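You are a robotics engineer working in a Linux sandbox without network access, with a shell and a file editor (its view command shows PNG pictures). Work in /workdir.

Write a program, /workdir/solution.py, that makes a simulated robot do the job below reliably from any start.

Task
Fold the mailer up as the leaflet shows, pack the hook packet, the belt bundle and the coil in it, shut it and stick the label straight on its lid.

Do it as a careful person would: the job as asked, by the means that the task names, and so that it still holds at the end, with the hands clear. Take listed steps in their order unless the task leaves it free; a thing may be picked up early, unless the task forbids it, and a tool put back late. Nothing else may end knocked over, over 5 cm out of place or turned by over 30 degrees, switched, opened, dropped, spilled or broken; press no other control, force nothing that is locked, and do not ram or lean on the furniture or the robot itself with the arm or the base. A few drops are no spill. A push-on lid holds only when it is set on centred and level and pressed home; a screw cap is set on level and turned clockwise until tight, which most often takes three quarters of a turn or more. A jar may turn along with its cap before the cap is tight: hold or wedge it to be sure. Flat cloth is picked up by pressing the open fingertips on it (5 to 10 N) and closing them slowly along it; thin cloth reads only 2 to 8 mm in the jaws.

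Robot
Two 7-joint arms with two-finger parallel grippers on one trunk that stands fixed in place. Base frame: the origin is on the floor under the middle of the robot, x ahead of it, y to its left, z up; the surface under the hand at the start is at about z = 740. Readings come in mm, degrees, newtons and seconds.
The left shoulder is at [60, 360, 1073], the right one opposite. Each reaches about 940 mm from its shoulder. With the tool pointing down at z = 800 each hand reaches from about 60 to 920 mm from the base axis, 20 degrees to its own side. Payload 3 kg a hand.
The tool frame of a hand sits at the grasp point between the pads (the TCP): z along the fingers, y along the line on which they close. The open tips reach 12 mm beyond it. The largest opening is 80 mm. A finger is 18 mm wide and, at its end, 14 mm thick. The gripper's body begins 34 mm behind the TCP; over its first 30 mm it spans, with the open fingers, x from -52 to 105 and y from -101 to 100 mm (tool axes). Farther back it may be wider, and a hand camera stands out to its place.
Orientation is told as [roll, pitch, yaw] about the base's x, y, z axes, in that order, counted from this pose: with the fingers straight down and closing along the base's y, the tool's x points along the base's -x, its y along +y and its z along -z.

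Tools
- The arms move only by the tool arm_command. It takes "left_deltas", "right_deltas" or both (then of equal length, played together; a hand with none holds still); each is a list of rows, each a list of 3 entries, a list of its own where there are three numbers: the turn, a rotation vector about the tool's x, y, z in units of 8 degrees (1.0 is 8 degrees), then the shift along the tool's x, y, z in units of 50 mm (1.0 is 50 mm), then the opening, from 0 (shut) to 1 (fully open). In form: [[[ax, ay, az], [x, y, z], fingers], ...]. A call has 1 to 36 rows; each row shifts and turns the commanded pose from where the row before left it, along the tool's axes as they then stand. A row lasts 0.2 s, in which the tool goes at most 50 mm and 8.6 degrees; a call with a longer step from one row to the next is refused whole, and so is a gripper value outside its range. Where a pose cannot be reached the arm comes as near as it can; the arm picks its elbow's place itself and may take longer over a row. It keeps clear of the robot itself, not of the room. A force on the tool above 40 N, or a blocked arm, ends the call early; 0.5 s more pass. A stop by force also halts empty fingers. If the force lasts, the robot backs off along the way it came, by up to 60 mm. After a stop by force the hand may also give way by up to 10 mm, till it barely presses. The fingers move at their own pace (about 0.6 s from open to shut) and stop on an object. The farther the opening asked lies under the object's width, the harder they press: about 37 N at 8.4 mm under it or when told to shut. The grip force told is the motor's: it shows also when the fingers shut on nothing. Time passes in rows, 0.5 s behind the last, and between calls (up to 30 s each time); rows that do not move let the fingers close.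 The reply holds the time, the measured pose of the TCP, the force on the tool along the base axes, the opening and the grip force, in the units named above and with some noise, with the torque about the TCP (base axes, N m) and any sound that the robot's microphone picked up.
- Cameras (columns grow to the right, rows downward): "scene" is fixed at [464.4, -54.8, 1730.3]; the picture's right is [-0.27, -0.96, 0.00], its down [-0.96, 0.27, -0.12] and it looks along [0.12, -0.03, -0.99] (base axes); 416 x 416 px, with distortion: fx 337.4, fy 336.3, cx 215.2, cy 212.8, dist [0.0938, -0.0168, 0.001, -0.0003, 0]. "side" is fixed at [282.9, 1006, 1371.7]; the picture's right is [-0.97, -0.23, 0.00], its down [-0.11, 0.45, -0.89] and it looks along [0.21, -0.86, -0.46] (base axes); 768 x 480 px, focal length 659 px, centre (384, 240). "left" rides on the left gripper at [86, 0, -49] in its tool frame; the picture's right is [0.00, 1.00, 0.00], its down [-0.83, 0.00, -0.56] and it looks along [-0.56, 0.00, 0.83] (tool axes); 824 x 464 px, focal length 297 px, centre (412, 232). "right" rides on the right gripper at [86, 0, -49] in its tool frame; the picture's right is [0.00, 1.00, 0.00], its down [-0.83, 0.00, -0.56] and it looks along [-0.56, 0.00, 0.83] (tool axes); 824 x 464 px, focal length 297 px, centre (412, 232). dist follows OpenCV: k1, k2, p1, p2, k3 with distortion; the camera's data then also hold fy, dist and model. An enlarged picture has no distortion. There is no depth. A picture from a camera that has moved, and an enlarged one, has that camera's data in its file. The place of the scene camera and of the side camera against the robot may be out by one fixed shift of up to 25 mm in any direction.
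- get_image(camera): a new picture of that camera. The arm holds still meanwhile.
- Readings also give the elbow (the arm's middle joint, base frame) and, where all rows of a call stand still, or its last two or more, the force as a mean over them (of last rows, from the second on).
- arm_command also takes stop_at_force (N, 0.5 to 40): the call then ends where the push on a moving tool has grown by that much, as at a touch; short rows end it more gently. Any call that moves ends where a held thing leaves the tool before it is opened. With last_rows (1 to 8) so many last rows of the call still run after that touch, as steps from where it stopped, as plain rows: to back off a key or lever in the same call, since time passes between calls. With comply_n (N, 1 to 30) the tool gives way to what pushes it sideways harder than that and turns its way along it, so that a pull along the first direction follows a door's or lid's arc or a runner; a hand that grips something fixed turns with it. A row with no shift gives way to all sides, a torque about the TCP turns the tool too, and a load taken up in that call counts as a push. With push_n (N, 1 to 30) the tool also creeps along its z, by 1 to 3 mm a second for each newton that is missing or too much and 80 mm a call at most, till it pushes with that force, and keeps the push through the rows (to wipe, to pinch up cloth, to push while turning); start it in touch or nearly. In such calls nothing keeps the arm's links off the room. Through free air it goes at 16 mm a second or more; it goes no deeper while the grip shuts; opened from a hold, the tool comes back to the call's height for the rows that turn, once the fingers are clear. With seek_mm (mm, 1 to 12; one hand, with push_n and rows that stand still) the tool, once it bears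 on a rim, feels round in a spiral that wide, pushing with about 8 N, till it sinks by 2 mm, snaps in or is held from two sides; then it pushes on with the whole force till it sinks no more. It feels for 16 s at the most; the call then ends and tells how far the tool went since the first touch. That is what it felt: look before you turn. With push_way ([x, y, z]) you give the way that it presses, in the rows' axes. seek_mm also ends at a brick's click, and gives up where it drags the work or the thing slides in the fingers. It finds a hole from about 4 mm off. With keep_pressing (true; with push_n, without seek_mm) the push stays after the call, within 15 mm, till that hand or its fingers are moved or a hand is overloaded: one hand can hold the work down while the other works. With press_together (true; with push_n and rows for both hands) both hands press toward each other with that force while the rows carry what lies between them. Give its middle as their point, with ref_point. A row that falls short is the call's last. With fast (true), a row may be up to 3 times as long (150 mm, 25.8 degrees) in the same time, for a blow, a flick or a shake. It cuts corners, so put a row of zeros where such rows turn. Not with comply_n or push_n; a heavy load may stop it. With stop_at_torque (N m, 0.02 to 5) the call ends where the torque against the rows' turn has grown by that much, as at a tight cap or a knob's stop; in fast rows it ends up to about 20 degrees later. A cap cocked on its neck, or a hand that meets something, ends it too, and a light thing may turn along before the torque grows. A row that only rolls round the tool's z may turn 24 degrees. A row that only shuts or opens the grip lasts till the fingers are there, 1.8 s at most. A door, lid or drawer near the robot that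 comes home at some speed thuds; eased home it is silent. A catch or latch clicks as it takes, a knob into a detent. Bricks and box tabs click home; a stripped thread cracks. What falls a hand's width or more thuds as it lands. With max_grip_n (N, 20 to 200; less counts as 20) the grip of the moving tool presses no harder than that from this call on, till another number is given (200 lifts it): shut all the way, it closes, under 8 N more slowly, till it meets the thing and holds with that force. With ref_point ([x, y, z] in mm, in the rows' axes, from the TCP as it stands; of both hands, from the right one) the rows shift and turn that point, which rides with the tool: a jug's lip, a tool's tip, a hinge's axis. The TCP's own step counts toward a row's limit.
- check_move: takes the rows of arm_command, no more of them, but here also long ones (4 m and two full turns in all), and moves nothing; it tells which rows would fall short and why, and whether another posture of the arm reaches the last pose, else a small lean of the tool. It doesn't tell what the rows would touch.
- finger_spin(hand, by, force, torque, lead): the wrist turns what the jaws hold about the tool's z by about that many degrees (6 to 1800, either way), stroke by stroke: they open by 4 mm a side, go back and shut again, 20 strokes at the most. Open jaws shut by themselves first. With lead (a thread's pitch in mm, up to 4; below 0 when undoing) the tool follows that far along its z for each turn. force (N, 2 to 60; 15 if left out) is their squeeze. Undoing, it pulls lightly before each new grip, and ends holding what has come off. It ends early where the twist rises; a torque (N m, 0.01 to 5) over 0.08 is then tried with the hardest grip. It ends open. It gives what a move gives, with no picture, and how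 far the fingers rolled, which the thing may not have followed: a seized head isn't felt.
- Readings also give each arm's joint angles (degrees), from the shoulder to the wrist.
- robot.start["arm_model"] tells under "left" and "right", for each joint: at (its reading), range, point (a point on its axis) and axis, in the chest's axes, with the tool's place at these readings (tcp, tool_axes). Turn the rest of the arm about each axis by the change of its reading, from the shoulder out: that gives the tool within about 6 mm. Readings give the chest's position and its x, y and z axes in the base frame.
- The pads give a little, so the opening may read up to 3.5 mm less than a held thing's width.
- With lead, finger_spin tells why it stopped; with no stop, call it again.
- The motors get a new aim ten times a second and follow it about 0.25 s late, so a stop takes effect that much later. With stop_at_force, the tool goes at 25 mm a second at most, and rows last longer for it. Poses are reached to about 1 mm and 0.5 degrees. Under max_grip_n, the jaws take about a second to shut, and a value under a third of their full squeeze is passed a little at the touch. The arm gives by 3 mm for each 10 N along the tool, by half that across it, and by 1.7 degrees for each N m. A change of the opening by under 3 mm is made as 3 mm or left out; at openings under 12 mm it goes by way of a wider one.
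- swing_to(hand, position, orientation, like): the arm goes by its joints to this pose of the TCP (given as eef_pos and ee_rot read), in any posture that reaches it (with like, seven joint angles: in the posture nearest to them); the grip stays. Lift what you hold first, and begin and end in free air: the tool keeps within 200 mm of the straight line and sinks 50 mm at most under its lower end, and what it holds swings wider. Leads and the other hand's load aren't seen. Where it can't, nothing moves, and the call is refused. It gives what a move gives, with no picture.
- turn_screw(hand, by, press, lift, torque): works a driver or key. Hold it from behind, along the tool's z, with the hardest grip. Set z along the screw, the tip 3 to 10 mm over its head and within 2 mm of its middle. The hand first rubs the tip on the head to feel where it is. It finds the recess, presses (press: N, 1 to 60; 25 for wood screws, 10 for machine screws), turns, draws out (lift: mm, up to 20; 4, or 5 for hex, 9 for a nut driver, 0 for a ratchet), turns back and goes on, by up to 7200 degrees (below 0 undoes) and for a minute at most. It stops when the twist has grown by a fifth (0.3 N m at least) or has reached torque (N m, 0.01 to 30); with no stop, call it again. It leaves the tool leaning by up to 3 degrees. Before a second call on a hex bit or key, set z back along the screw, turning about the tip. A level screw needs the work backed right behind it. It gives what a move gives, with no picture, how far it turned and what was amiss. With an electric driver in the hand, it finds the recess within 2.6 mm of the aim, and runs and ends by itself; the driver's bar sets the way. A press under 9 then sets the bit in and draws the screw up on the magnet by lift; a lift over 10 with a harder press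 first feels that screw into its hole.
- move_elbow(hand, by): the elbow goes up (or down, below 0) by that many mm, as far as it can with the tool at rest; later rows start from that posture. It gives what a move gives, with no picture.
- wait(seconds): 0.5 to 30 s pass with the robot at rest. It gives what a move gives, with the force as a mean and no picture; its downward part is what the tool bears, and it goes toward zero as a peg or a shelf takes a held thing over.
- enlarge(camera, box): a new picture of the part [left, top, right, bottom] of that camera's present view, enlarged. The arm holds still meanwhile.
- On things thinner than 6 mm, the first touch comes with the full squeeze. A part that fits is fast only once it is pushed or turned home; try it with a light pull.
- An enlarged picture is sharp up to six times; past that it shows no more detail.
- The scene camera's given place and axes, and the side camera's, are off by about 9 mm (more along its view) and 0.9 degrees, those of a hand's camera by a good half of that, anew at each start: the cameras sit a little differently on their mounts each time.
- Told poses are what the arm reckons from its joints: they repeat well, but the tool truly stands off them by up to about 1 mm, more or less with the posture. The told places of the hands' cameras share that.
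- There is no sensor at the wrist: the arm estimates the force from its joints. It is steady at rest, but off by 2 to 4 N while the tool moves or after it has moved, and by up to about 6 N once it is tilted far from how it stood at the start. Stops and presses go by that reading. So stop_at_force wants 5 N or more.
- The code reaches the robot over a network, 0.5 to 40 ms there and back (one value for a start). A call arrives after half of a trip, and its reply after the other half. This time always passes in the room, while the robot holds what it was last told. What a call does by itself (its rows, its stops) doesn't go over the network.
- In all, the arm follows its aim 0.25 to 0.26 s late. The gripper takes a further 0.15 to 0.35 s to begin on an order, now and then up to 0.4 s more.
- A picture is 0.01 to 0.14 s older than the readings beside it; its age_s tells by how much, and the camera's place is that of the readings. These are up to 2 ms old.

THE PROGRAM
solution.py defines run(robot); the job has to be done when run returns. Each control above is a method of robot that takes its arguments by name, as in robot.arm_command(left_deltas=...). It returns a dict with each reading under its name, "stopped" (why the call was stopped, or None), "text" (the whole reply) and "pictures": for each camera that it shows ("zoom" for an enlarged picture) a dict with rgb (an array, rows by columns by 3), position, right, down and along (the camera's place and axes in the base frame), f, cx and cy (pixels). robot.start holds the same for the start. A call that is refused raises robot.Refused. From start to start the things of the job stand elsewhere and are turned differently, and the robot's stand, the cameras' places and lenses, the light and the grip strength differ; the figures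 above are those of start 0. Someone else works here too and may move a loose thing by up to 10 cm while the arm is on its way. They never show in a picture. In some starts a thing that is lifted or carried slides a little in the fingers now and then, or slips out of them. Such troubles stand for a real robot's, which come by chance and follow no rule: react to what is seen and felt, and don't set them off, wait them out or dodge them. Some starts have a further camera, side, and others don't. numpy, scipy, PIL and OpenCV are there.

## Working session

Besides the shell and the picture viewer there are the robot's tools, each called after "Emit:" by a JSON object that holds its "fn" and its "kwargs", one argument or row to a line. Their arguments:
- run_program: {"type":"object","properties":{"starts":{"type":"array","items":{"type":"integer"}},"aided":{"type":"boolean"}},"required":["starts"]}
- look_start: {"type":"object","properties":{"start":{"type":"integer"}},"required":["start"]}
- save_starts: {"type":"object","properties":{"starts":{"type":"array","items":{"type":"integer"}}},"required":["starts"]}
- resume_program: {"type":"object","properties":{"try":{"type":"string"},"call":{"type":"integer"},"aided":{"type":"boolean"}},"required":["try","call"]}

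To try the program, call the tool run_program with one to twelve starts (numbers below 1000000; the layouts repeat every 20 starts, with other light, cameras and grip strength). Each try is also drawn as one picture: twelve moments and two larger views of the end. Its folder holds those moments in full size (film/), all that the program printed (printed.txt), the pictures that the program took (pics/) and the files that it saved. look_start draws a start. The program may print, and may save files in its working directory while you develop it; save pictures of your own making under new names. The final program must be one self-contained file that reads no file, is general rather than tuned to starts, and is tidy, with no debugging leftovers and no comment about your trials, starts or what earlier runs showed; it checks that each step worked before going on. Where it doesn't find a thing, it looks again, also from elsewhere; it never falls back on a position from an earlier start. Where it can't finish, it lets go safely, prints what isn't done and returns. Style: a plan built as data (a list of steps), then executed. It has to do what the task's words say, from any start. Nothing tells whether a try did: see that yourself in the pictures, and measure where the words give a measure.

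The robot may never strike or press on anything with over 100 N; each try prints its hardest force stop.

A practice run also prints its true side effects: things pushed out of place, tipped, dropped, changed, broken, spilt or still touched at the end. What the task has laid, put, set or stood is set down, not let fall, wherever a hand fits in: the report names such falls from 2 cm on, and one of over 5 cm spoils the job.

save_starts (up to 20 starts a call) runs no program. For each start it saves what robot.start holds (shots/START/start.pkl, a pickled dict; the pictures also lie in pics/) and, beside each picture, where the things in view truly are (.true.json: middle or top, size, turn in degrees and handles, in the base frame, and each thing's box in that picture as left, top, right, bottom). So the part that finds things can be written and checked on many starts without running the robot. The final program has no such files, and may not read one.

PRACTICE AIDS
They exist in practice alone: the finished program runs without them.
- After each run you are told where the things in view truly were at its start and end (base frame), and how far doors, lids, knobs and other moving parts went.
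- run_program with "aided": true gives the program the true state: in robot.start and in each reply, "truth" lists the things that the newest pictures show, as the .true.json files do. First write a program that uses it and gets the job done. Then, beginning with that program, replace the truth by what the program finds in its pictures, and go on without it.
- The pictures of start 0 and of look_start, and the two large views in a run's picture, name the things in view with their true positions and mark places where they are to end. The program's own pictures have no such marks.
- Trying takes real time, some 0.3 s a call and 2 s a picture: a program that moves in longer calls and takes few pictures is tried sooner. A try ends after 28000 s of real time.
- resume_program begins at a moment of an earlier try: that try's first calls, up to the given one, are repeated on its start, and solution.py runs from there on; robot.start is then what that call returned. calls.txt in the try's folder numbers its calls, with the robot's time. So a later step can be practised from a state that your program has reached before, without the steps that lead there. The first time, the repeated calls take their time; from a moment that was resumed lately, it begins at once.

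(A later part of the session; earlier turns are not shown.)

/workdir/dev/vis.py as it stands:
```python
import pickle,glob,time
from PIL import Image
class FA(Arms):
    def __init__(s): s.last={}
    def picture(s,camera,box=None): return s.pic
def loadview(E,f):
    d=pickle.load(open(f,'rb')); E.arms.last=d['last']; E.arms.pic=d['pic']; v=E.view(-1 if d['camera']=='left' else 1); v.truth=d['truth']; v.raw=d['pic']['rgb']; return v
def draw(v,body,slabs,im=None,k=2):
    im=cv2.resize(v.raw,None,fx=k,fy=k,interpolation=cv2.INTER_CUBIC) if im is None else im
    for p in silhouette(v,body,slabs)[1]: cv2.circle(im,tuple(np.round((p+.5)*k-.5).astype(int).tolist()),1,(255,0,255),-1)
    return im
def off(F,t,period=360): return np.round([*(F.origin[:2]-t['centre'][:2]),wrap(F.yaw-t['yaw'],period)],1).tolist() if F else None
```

```bash
cd /workdir; for r in 045 047 050 060 062 063 064 065 066; do echo "== $r $(grep -c . runs/${r}_start0/calls.txt)"; sed -n '/^def exp/,$p' runs/${r}_start0/solution.py | tail -n +2 | cut -c1-330; done; cut -c1-150 runs/066_start0/printed.txt | head -42
```

```text
== 045 59
    F=Frame.level(475,4,740.4,-92); frontwall(a,F); F=trueF(a); backwall(a,F)
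== 047 69
    F=Frame.level(466,3,740.4,-92); a.gap[L]=0
    def B(G,b,l,w,gap,back=0,rows=1,bias=1.6):
        p,ax=pinch(('wing',L),(-129,185),-25,-115,{'back':b,'lid':l,('wing',L):w})
        return G.way(p-bias*np.array([0,*ray(b)]),ax,gap,at=(0,0,TIP+back),rows=rows)
    a.work({L:[B(F,139,-58,0,0)]}); st(a,'139',L,F); print([ (n,t['centre']) for n,t in truth(a).items() if 'ear' in n or 'lid' in n])
    a.work({L:[B(F,146,-60,0,0,rows=3)]}); st(a,'146',L,F)
    a.work({L:[B(F,152,-62,0,0,rows=3)]}); st(a,'152',L,F)
    a.wait(8)
    for q in [(120,-42,0),(100,-32,0),(86,-24,0)]: a.work({L:[B(F,*q,0,rows=3,bias=0)]}); st(a,q,L)
    a.work({L:[B(F,86,-24,0,30,rows=5)]}); st(a,'open'); a.travel({L:[B(F,86,-24,0,30,60)]}); st(a,'out')
    a.travel({L:[F.way((-230,-20,220),tool(180),60)]}); st(a,'away')
    a.travel({R:[F.way((215,0,40),tool(0),66)]}); st(a,'free'); a.wait(2); st(a); a.wait(5); st(a)
    zoom(a,'side','c',F.point((0,30,80)),200)
== 050 103
    F=Frame.level(471,5.5,740.4,-90); a.gap[L]=0; a.aim[L]=(a.aim[L][0]-[0,0,4],a.aim[L][1])
    hookear(a,F,R); oneear(a,F,R,1); joints(a); sidewall(a,F,R); joints(a)
== 060 155
    F=Frame.level(471.5,6,740.4,-89.8); a.gap[L]=0
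    a.work({L:[holder(F,L,gap=30,u=78,rows=4)]}); a.travel({L:[holder(F,L,gap=30,back=90,u=78),F.way((-230,-30,160),tool(-90),0)]}); st(a,'free')
    grabfront(a,F,R); joints(a)
    oneear(a,F,L,-1); hookear(a,F,L); oneear(a,F,L,1); sidewall(a,F,L); joints(a); lock(a,F,L)
    a.travel({L:[F.way((-250,-30,200),tool(-90),60)],R:[holder(F,R,gap=20,back=90),F.way((250,-30,200),tool(-90),60)]}); st(a,'done')
    zoom(a,'scene','a',F.point((0,30,40)),200); zoom(a,'side','b',F.point((0,30,80)),200)
    for n in ('hook packet','belt bundle','coil'): zoom(a,'side',n[0]+n[1],np.array(truth(a)[n]['centre']),45); print(truth(a)[n])
== 062 197
    global ITEMS
    ITEMS=truth(a); F=Frame.level(472,5,740.4,-90)
    pack(a,F,'belt bundle',46.5); pack(a,F,'coil',-46.5); pack(a,F,'hook packet',0)
    a.travel({L:[F.way((-250,-30,200),tool(-90),0)]}); zoom(a,'scene','a',F.point((0,30,40)),150)
    F=trueF(a); grabfront(a,F,R); wing(a,F,L,-32)
    zoom(a,'side','b',F.point((0,30,80)),200)
== 063 204
    F=Frame.level(474,5,740.4,-89.4); a.gap[R]=0
    a.work({R:[holder(F,R,gap=30,rows=4)]}); a.travel({R:[holder(F,R,gap=30,back=90),F.way((260,-30,200),tool(0),0)]}); st(a,'free'); F=trueF(a)
    a.travel({L:[F.way((-200,-80,200),tool(-90),40)]}); grabside(a,F,L); wing(a,F,R,-33); flap(a,F,R); shut(a,F,R)
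== 064 251
    F=Frame.level(474.3,4.5,740.4,-89.4); a.gap[L]=0; a.aim[L]=(a.aim[L][0]-[0,0,5],a.aim[L][1])
    wing(a,F,R,-33); flap(a,F,R); shut(a,F,R)
== 065 243
    F=Frame.level(474.3,4.5,740.4,-89.4); a.gap[L]=0; a.aim[L]=(a.aim[L][0]-[0,0,5],a.aim[L][1])
    flap(a,F,R,-19); shut(a,F,R)
== 066 243
    F=Frame.level(474,5,740.4,-89.4); a.gap[R]=0; a.aim[R]=(a.aim[R][0]-[0,0,5],a.aim[R][1])
    wing(a,F,L,-32); joints(a); home(a,L,F.way((-240,-30,230),tool(-90)))
    a.work({R:[holder(F,R,gap=30,rows=4)]}); a.travel({R:[holder(F,R,gap=30,back=90),F.way((260,-30,200),tool(0),0)]}); st(a,'free'); F=trueF(a)
    a.travel({L:[F.way((-200,-80,200),tool(-90),40)]}); grabside(a,F,L); wing(a,F,R,-22); flap(a,F,R,-19); shut(a,F,R)
422.4 behind F[0, -1, 1] w0.0 > [473, 5, 741] -89.0  llw=3 lid=-32
   J [[13, 35, -3, 104, 44, 72, -95], [26, 19, 15, 145, 45, 9, -94]]
423.8 ((130, 20, 0, 35), '') F[2, 0, 0] w0.0 > [473, 5, 742] -89.0  llw=10
425.1 ((124, 48, 0, 40), '') F[1, 1, 0] w0.0 > [473, 5, 743] -89.0 1 llw=20
426.4 ((110, 60, 0, 50), '') F[2, 4, 0] w0.0 > [475, 4, 744] -90.0 2 llw=35
427.8 ((100, 58, 50, 60), '') F[0, 4, 5] w49.9 > [477, 3, 742] -91.0  llw=59
429.1 ((80, 54, 46), '') F[2, 10, 4] w46.0 > [482, 0, 742] -94.0 1 llw=96
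430.4 ((66, 50, 40), '') F[-1, 3, 3] w40.2 > [482, -1, 741] -94.0  llw=130 lid=-15
432.4 ((62, 34, 17), '') F[0, 2, 0] w16.6 > [478, 1, 742] -91.0  llw=162 lid=-19
444.6 off F[0, 0, -1] w70.4 > [476, 4, 742] -90.0  llw=93 lid=-16
   J [[21, -6, -1, 135, 0, 51, -69], [26, 19, 16, 145, 45, 9, -94]]
447.2 []
   J [[2, -19, 16, 153, 7, 46, 12], [26, 19, 16, 145, 45, 9, -94]]
453.1 free > [476, 4, 741] -90.0  llw=93
460.4 holding F[-2, 3, 25] w9.2 > [476, 5, 741] -90.0  llw=93 lid=-16
464.2 behind F[-2, 2, 0] w0.0 > [476, 5, 741] -90.0  llw=93
   J [[-82, -40, 121, 154, -23, -21, 77], [6, 30, 8, 112, 42, 59, -99]]
465.5 ((130, 20, 0, 35), '') F[1, 1, 0] w0.0 > [476, 4, 741] -90.0  llw=93 rlw=5
466.9 ((124, 48, 0, 40), '') F[1, 1, -2] w0.0 > [474, 4, 743] -90.0 1 llw=93 rlw=18
468.2 ((110, 60, 0, 50), '') F[1, -1, -4] w0.0 > [474, 4, 745] -90.0 2 llw=94 rlw=41
469.5 ((100, 58, 50, 60), '') F[-4, 0, 1] w49.9 > [475, 3, 741] -90.0  llw=93 lid=-3 rlw=84
470.8 ((80, 54, 46), '') F[-4, 0, -2] w45.8 > [476, 3, 742] -89.0 1 llw=93 lid=-16 rlw=113
472.2 ((66, 50, 40), '') F[-4, 0, 0] w39.8 > [476, 3, 742] -89.0  llw=93 lid=-18 rlw=132
473.5 ((62, 34, 17), '') F[-3, 1, -2] w17.0 > [476, 3, 742] -89.0  llw=93 lid=-16 rlw=158
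485.5 off F[2, 0, 0] w70.2 > [476, 3, 741] -89.0  llw=93 lid=-14 rlw=94
493.2 flap F[0, 2, 0] w2.5 > [476, 3, 742] -89.0  llw=93 lid=-18 rlw=94
494.6 (-42, 35) F[0, 3, 6] w2.8 tip[51.5, 129.3, 193.2] err[-0.5, 0.0, 3.0] > [476, 3, 741] -89.0  llw=93 lid=-37 rlw=94 tf=30
496.5 (-45, 70) F[1, 3, 5] w2.5 tip[51.1, 110.2, 185.2] err[-0.9, -0.3, 2.4] > [476, 3, 741] -89.0  llw=93 lid=-41 rlw=93 tf=68
498.2 (-45, 100) F[-2, 4, 4] w2.5 tip[51.3, 93.3, 169.7] err[-0.6, -0.5, 0.9] > [476, 3, 741] -89.0  llw=93 lid=-40 rlw=93 tf=98
   J [[-82, -41, 122, 154, -23, -21, 77], [53, 16, -19, 129, -116, 26, 54]]
505.8 off F[0, 3, -1] w29.7 > [476, 3, 742] -89.0  llw=93 lid=-15 rlw=93 tf=43
508.9 behind F[1, 0, 0] w54.5 > [476, 3, 742] -89.0  llw=93 lid=-15 rlw=93 tf=44
510.2 (-33, 57) F[0, 0, 0] w54.5 > [476, 3, 741] -89.0  llw=93 lid=-15 rlw=93 tf=44
511.4 (-22, 70) F[2, 0, -2] w54.5 > [476, 3, 741] -89.0  llw=93 lid=-10 rlw=93 tf=46
512.5 (-12, 88) F[1, 0, 1] w54.7 > [476, 3, 741] -89.0  llw=93 lid=-2 rlw=93 tf=64
513.6 (-5, 105) F[0, -1, 5] w55.2 > [476, 3, 741] -89.0  llw=93 lid=4 rlw=93 tf=90
514.8 (-2, 120) F[0, -1, 9] w55.4 > [476, 3, 741] -89.0  llw=93 lid=6 rlw=93 tf=116
516.1 caught F[-1, -2, 3] w38.9 > [476, 3, 741] -89.0  llw=93 lid=4 rlw=93 tf=119
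520.8 free F[-2, 3, 4] w38.9 > [476, 4, 742] -89.0  llw=93 lid=4 rlw=93 tf=117
522.7 15 F[-1, 0, 2] w38.6 tip[51.3, 19.1, 144.2] err[-0.7, -0.2, 0.9] > [476, 4, 741] -89.0  llw=93 lid=19 rlw=93 tf=117
524.7 30 F[-1, 2, 3] w38.2 tip[51.3, 0.8, 132.6] err[-0.6, -0.8, 0.7] > [476, 4, 741] -89.0  llw=93 lid=28 rlw=93 tf=118
526.1 42 F[1, 1, 2] w38.9 tip[51.5, -10.3, 120.3] err[-0.5, -0.3, 0.6] > [476, 4, 741] -89.0  llw=93 lid=39 rlw=93 tf=118
```

```bash
cd /workdir; ls; ls src dev; wc -l src/* dev/*.py
```

```text
dev
pics
runs
shots
solution.py
src
start0
dev:
all0.png
all1.png
coll.py
e1.py
e2.py
e3.py
e4.py
e5.py
e6.py
fake.py
geo.py
ik.py
leaf.png
lib0.py
lib1.py
lib2.py
m.py
mk.sh
off.sh
rec.py
rect.py
t.png
tile.py
top.py
vis.py

src:
a_motion.py
b_model.py
b_tmp.py
c_vision.py
  236 src/a_motion.py
  146 src/b_model.py
   19 src/b_tmp.py
  286 src/c_vision.py
   33 dev/coll.py
   25 dev/e1.py
   21 dev/e2.py
   33 dev/e3.py
   70 dev/e4.py
   57 dev/e5.py
   22 dev/e6.py
   29 dev/fake.py
   19 dev/geo.py
   26 dev/ik.py
   95 dev/lib0.py
   15 dev/lib1.py
   52 dev/lib2.py
   17 dev/m.py
   19 dev/rec.py
   12 dev/rect.py
   18 dev/tile.py
   11 dev/top.py
   12 dev/vis.py
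 1273 total
```

```bash
cd /workdir; cat src/a_motion.py src/b_model.py
```

```text
"""Folds a die-cut mailer, packs three things in it, shuts it and labels it."""
from dataclasses import dataclass, field, replace

import cv2
import numpy as np
from scipy.optimize import least_squares
from scipy.spatial.transform import Rotation

HANDS = {-1: "left", 1: "right"}
UP = np.array([0.0, 0.0, 1.0])
TIP = 12.0           # the fingertips reach this far beyond the TCP
OPEN = 80.0          # largest opening
TOOL_DOWN = np.diag([-1.0, 1.0, -1.0])
CAMERA_MIDDLE = {-1: 125.0, 1: 235.0}   # middle of the wrist's range, as the heading of the hand camera


class Failed(Exception):
    """A step did not come off."""


# ---------------------------------------------------------------- geometry

def turn(vector):
    """The rotation matrix of a rotation vector in degrees."""
    return Rotation.from_rotvec(np.asarray(vector, float), degrees=True).as_matrix()


def turn_of(matrix):
    return Rotation.from_matrix(matrix).as_rotvec(degrees=True)


def about_x(angle):
    return turn([angle, 0, 0])


def about_y(angle):
    return turn([0, angle, 0])


def about_z(angle):
    return turn([0, 0, angle])


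def ray(angle):
    return np.array([np.cos(np.radians(angle)), np.sin(np.radians(angle))])


def heading(vector):
    return np.degrees(np.arctan2(vector[1], vector[0]))


def wrap(angle, period=360.0):
    return (angle + period / 2) % period - period / 2


def norm(vector):
    return np.linalg.norm(vector, axis=-1)


def tool(camera, lean=0.0, toward=0.0):
    """Tool axes: fingers down, the camera standing out at one heading, the hand's top leaning toward another."""
    return turn([*(lean * ray(toward + 90)), 0]) @ about_z(camera + 180) @ TOOL_DOWN


def split_tool(axes, side):
    """Tool axes as [lean about x, lean about y, camera heading], the heading within that wrist's range."""
    normal = np.cross(UP, -axes[:, 2])
    lean = normal / max(norm(normal), 1e-9) * np.degrees(np.arctan2(norm(normal), -axes[2, 2]))
    camera = heading((turn(lean).T @ axes)[:, 0])
    return np.array([*lean[:2], CAMERA_MIDDLE[side] + wrap(camera - CAMERA_MIDDLE[side])])


def join_tool(parts):
    return turn([*parts[:2], 0]) @ tool(parts[2])


@dataclass
class Way:
    """A waypoint of one hand: TCP, tool axes, opening in mm; what is None stays as it is."""
    point: np.ndarray = None
    axes: np.ndarray = None
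    gap: float = None
    rows: int = 1


@dataclass
class Frame:
    """A place with axes of its own."""
    origin: np.ndarray
    axes: np.ndarray

    @classmethod
    def level(cls, x, y, z, yaw):
        return cls(np.array([x, y, z], float), about_z(yaw))

    @property
    def yaw(self):
        return heading(self.axes[:, 0])

    def point(self, local):
        return np.asarray(local, float) @ self.axes.T + self.origin

    def local(self, point):
        return (np.asarray(point, float) - self.origin) @ self.axes

    def turned(self, rotation, pivot):
        """This frame after a rotation about a point, both told in its own axes."""
        return Frame(self.point(pivot - rotation @ pivot), self.axes @ rotation)

    def way(self, local, axes, gap=None, at=(0, 0, TIP), rows=1):
        """The waypoint that brings the tool's point `at` to a place in this frame."""
        axes = self.axes @ axes
        return Way(self.point(local) - axes @ np.asarray(at, float), axes, gap, rows)


# ---------------------------------------------------------------- arms

def eased(length, top, gentle):
    """Shares of a stretch for its rows: short steps at both ends, none over `top`."""
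    count = 1
    while True:
        rank = np.minimum(np.arange(count) + 1.4, np.arange(count)[::-1] + 1.0)
        steps = np.minimum(top, gentle * rank ** 1.2)
        if steps.sum() >= length:
            return np.cumsum(steps) / steps.sum()
        count += 1


class Arms:
    """Moves the hands through waypoints given in the base frame. A side is -1 (left) or 1 (right)."""

    def __init__(self, robot):
        self.robot = robot
        self.last = dict(robot.start)
        self.aim = {side: self.pose(side) for side in HANDS}
        self.gap = {side: min(OPEN, self.width(side)) for side in HANDS}

    def note(self, reply):
        self.last.update(reply)
        return reply

    def read(self, side, name):
        return np.array(self.last[f"{HANDS[side]}_{name}"], float)

    def pose(self, side):
        axes = Rotation.from_euler("xyz", self.read(side, "ee_rot"), degrees=True).as_matrix()
        return self.read(side, "eef_pos"), axes @ TOOL_DOWN

    def tip(self, side):
        point, axes = self.pose(side)
        return point + TIP * axes[:, 2]

    def width(self, side):
        return float(self.read(side, "width"))

    def miss(self, side):
        """How far the hand stands from its aim, in mm; a degree counts as a millimetre."""
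        (point, axes), (aim, aim_axes) = self.pose(side), self.aim[side]
        return max(norm(point - aim), norm(turn_of(axes.T @ aim_axes)))

    def poses(self, paths):
        """The (TCP, axes, opening) of each row for each hand; the hands reach their n-th waypoints together."""
        now = {side: (*self.aim[side], self.gap[side]) for side in paths}
        rows = {side: [] for side in paths}
        for index in range(max(map(len, paths.values()))):
            legs, length, least = {}, 0.0, 1
            for side, path in paths.items():
                way = path[index] if index < len(path) else Way()
                point, axes, gap = now[side]
                now[side] = tuple(old if new is None else new
                                  for old, new in zip(now[side], (way.point, way.axes, way.gap)))
                parts = split_tool(axes, side)
                change = split_tool(now[side][1], side) - parts
                legs[side] = (point, now[side][0] - point, parts, change)
                length = max(length, norm(legs[side][1]), 5.6 * np.hypot(norm(change[:2]), change[2]))
                least = max(least, way.rows)
            shares = eased(length, 40.0, 12.0)
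            if len(shares) < least:
                shares = np.arange(1, least + 1) / least
            for side, (point, shift, parts, change) in legs.items():
                rows[side] += [(point + k * shift, join_tool(parts + k * change), now[side][2]) for k in shares]
        return rows

    def send(self, paths, **options):
        """Plays the paths; gives the reason if a call was stopped."""
        rows = self.poses(paths)
        for first in range(0, len(next(iter(rows.values()))), 36):
            deltas = {}
            for side in rows:
                deltas[f"{HANDS[side]}_deltas"] = listed = []
                for point, axes, gap in rows[side][first:first + 36]:
                    before, before_axes = self.aim[side]
                    listed.append([(turn_of(before_axes.T @ axes) / 8).tolist(),
                                   (before_axes.T @ (point - before) / 50).tolist(),
                                   float(np.clip(gap / OPEN, 0, 1))])
                    self.aim[side], self.gap[side] = (point, axes), gap
            stopped = self.note(self.robot.arm_command(**deltas, **options))["stopped"]
            if stopped or "push_n" in options:
                for side in rows:
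                    self.aim[side] = self.pose(side)
            if stopped:
                return stopped
        return None

    def work(self, paths, **options):
        """A move that touches things on its way, but is not meant to be stopped."""
        stopped = self.send(paths, **options)
        if stopped:
            raise Failed(stopped)

    def travel(self, paths):
        """A move that ends in free air, where the hands have to arrive."""
        self.work(paths)
        goals = {side: Way(*self.aim[side]) for side in paths}
        for attempt in range(3):
            late = [side for side in paths if self.miss(side) > 1.5]
            if not late:
                return
            if attempt:
                self.aim.update({side: self.pose(side) for side in late})
            self.work({side: [goals[side], Way()] for side in late})
        if any(self.miss(side) > 4 for side in paths):
            raise Failed("a hand did not get where it was sent")

    def press(self, side, force, keep=True):
        """Presses along the fingers, starting from just above the surface."""
        self.work({side: [Way(rows=6)]}, push_n=force, keep_pressing=keep)

    def wait(self, seconds):
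        self.note(self.robot.wait(seconds=seconds))

    def picture(self, camera, box=None):
        if box is None:
            return self.note(self.robot.get_image(camera=camera))["pictures"][camera]
        return self.note(self.robot.enlarge(camera=camera, box=[int(v) for v in box]))["pictures"]["zoom"]



# ---------------------------------------------------------------- the mailer

CARD = 3.0
HALF_DEPTH = 54.0    # from the middle of the base to the creases of the front and back walls
WALL = 69.0


def both_halves(points):
    """The outline that is made of these points and their mirror images across the middle line."""
    return points + [(-u, v) for u, v in points[::-1]]


def panels():
    """Each panel of the flat blank as (parent, heading away from its crease, the crease's distance, outline).

    The mailer's frame has its origin under the middle of the base, u to the right and v toward the lid."""
    corner = [(67.5 + 20 * np.cos(a), 271 + 20 * np.sin(a)) for a in np.radians([0, 22, 45, 68, 90])]
    notch = [(11 * np.cos(a), -122 + 11 * np.sin(a)) for a in np.radians([0, 35, 70])]
    ear = [(100, 58), (150, 58), (150, 105), (125, 119), (100, 121)]
    table = {
        "base": (None, 0, 0, both_halves([(103, -54), (103, 54)])),
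        "front": ("base", -90, 54, both_halves([(100, -54), (100, -122)] + notch)),
        "back": ("base", 90, 54, both_halves([(100, 54), (100, 123)])),
        "lid": ("back", 90, 123, both_halves([(92, 123), (92, 228)])),
        "flap": ("lid", 90, 228, both_halves([(87.5, 228)] + corner)),
    }
    for side in HANDS:
        for name, parent, reach, outline in [
            ("wing", "lid", 92, [(92, 127), (112, 135), (133, 149), (152, 171), (152, 202), (92, 223)]),
            ("front ear", "front", 100, [(u, -v) for u, v in ear]),
            ("back ear", "back", 100, ear),
            ("outer", "base", 103, [(103, -55.5), (172, -55.5), (172, 55.5), (103, 55.5)]),
            ("top", ("outer", side), 172, [(172, -51), (179, -51), (179, 51), (172, 51)]),
            ("inner", ("top", side), 179, [(179, -51), (247.5, -48), (247.5, 48), (179, 51)]),
        ]:
            table[name, side] = (parent, 90 - 90 * side, reach, [(side * u, v) for u, v in outline])
    return table


PANELS = panels()


def folded(panel, folds):
    """Rotation and shift that take a panel's points from the flat blank to where these folds put them."""
    parent, outward, reach, _ = PANELS[panel]
    if parent is None:
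        return np.eye(3), np.zeros(3)
    rotation, shift = folded(parent, folds)
    crease = np.array([*(reach * ray(outward)), CARD / 2])
    own = turn([*(folds.get(panel, 0.0) * ray(outward - 90)), 0])
    return rotation @ own, rotation @ (crease - own @ crease) + shift


def panel_point(panel, flat, folds):
    """Where a point (u, v, height over the middle of the card) of a panel lies in the mailer's frame."""
    rotation, shift = folded(panel, folds)
    return (np.asarray(flat, float) + [0, 0, CARD / 2]) @ rotation.T + shift


def pinch(panel, flat, inward, camera, folds):
    """Fingertip place and tool axes of a pinch on a panel; the headings are those in the flat blank."""
    x, z = np.array([*ray(camera), 0]), np.array([*ray(inward), 0])
    return panel_point(panel, [*flat, 0], folds), folded(panel, folds)[0] @ np.column_stack([x, np.cross(z, x), z])


@dataclass
class Mailer:
    """Where the mailer lies and how far each crease is folded, in degrees."""
    frame: Frame
    folds: dict = field(default_factory=dict)

    def slabs(self):
        """The frame of each panel."""
        placed = [folded(panel, self.folds) for panel in PANELS]
        return [Frame(self.frame.point(shift), self.frame.axes @ rotation) for rotation, shift in placed]


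def along_outline(outline, step):
    """Points spread along a closed outline, and its direction at each."""
    points, directions = [], []
    for start, end in zip(outline, np.roll(outline, -1, axis=0)):
        count = max(1, round(norm(end - start) / step))
        points += [start + (end - start) * (index + 0.5) / count for index in range(count)]
        directions += [(end - start) / norm(end - start)] * count
    return np.array(points), np.array(directions)


class Body:
    """Convex slabs of one thickness, with points along the rims of both faces of each."""

    def __init__(self, outlines, thickness, step):
        self.corners, rims, tangents, owners = [], [], [], []
        for index, outline in enumerate(outlines):
            outline = np.array(outline, float)
            points, directions = along_outline(outline, step)
            self.corners.append(np.array([(u, v, z) for z in (0, thickness) for u, v in outline]))
            for z in {0, thickness}:
                rims.append(np.insert(points, 2, z, axis=1))
                tangents.append(np.insert(directions, 2, 0, axis=1))
                owners += [index] * len(points)
        self.rim, self.tangent, self.owner = np.vstack(rims), np.vstack(tangents), np.array(owners)

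    def rim_points(self, slabs, ahead=0.0):
        axes, origins = np.array([slab.axes for slab in slabs]), np.array([slab.origin for slab in slabs])
        return np.einsum("nij,nj->ni", axes[self.owner], self.rim + ahead * self.tangent) + origins[self.owner]


def rectangle(half_u, half_v):
    return both_halves([(half_u, -half_v), (half_u, half_v)])


def circle(radius):
    return [radius * ray(angle) for angle in range(0, 360, 12)]


@dataclass(frozen=True)
class Item:
    """A thing to pack: its colour as shares of red, green and blue, its size, and its place across the mailer."""
    name: str
    colour: tuple
    length: float
    width: float
    place: float

    @property
    def round(self):
        return self.length == self.width

    @property
    def body(self):
        outline = circle(self.width / 2) if self.round else rectangle(self.length / 2, self.width / 2)
        return Body([outline], ITEM_HEIGHT, 3.0)


ITEM_HEIGHT = 16.0
ITEMS = [Item("belt bundle", (0.19, 0.50, 0.31), 54.0, 54.0, 46.5),
         Item("coil", (0.59, 0.30, 0.11), 52.0, 52.0, -46.5),
         Item("hook packet", (0.18, 0.31, 0.51), 70.0, 40.0, 0.0)]
CARD_COLOUR = (0.41, 0.333, 0.257)
BLANK = Body([outline for *_, outline in PANELS.values()], CARD, 6.0)
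LABEL = Body([rectangle(30, 45)], 0.0, 3.0)
LABEL_HEIGHT = 75.0  # of the label on its feeder
PEEL_BAR = -21.4     # the label's free end overhangs from here on, counted from its middle
FEEDER = np.array(both_halves([(60, -21), (60, 97)]), float)
```

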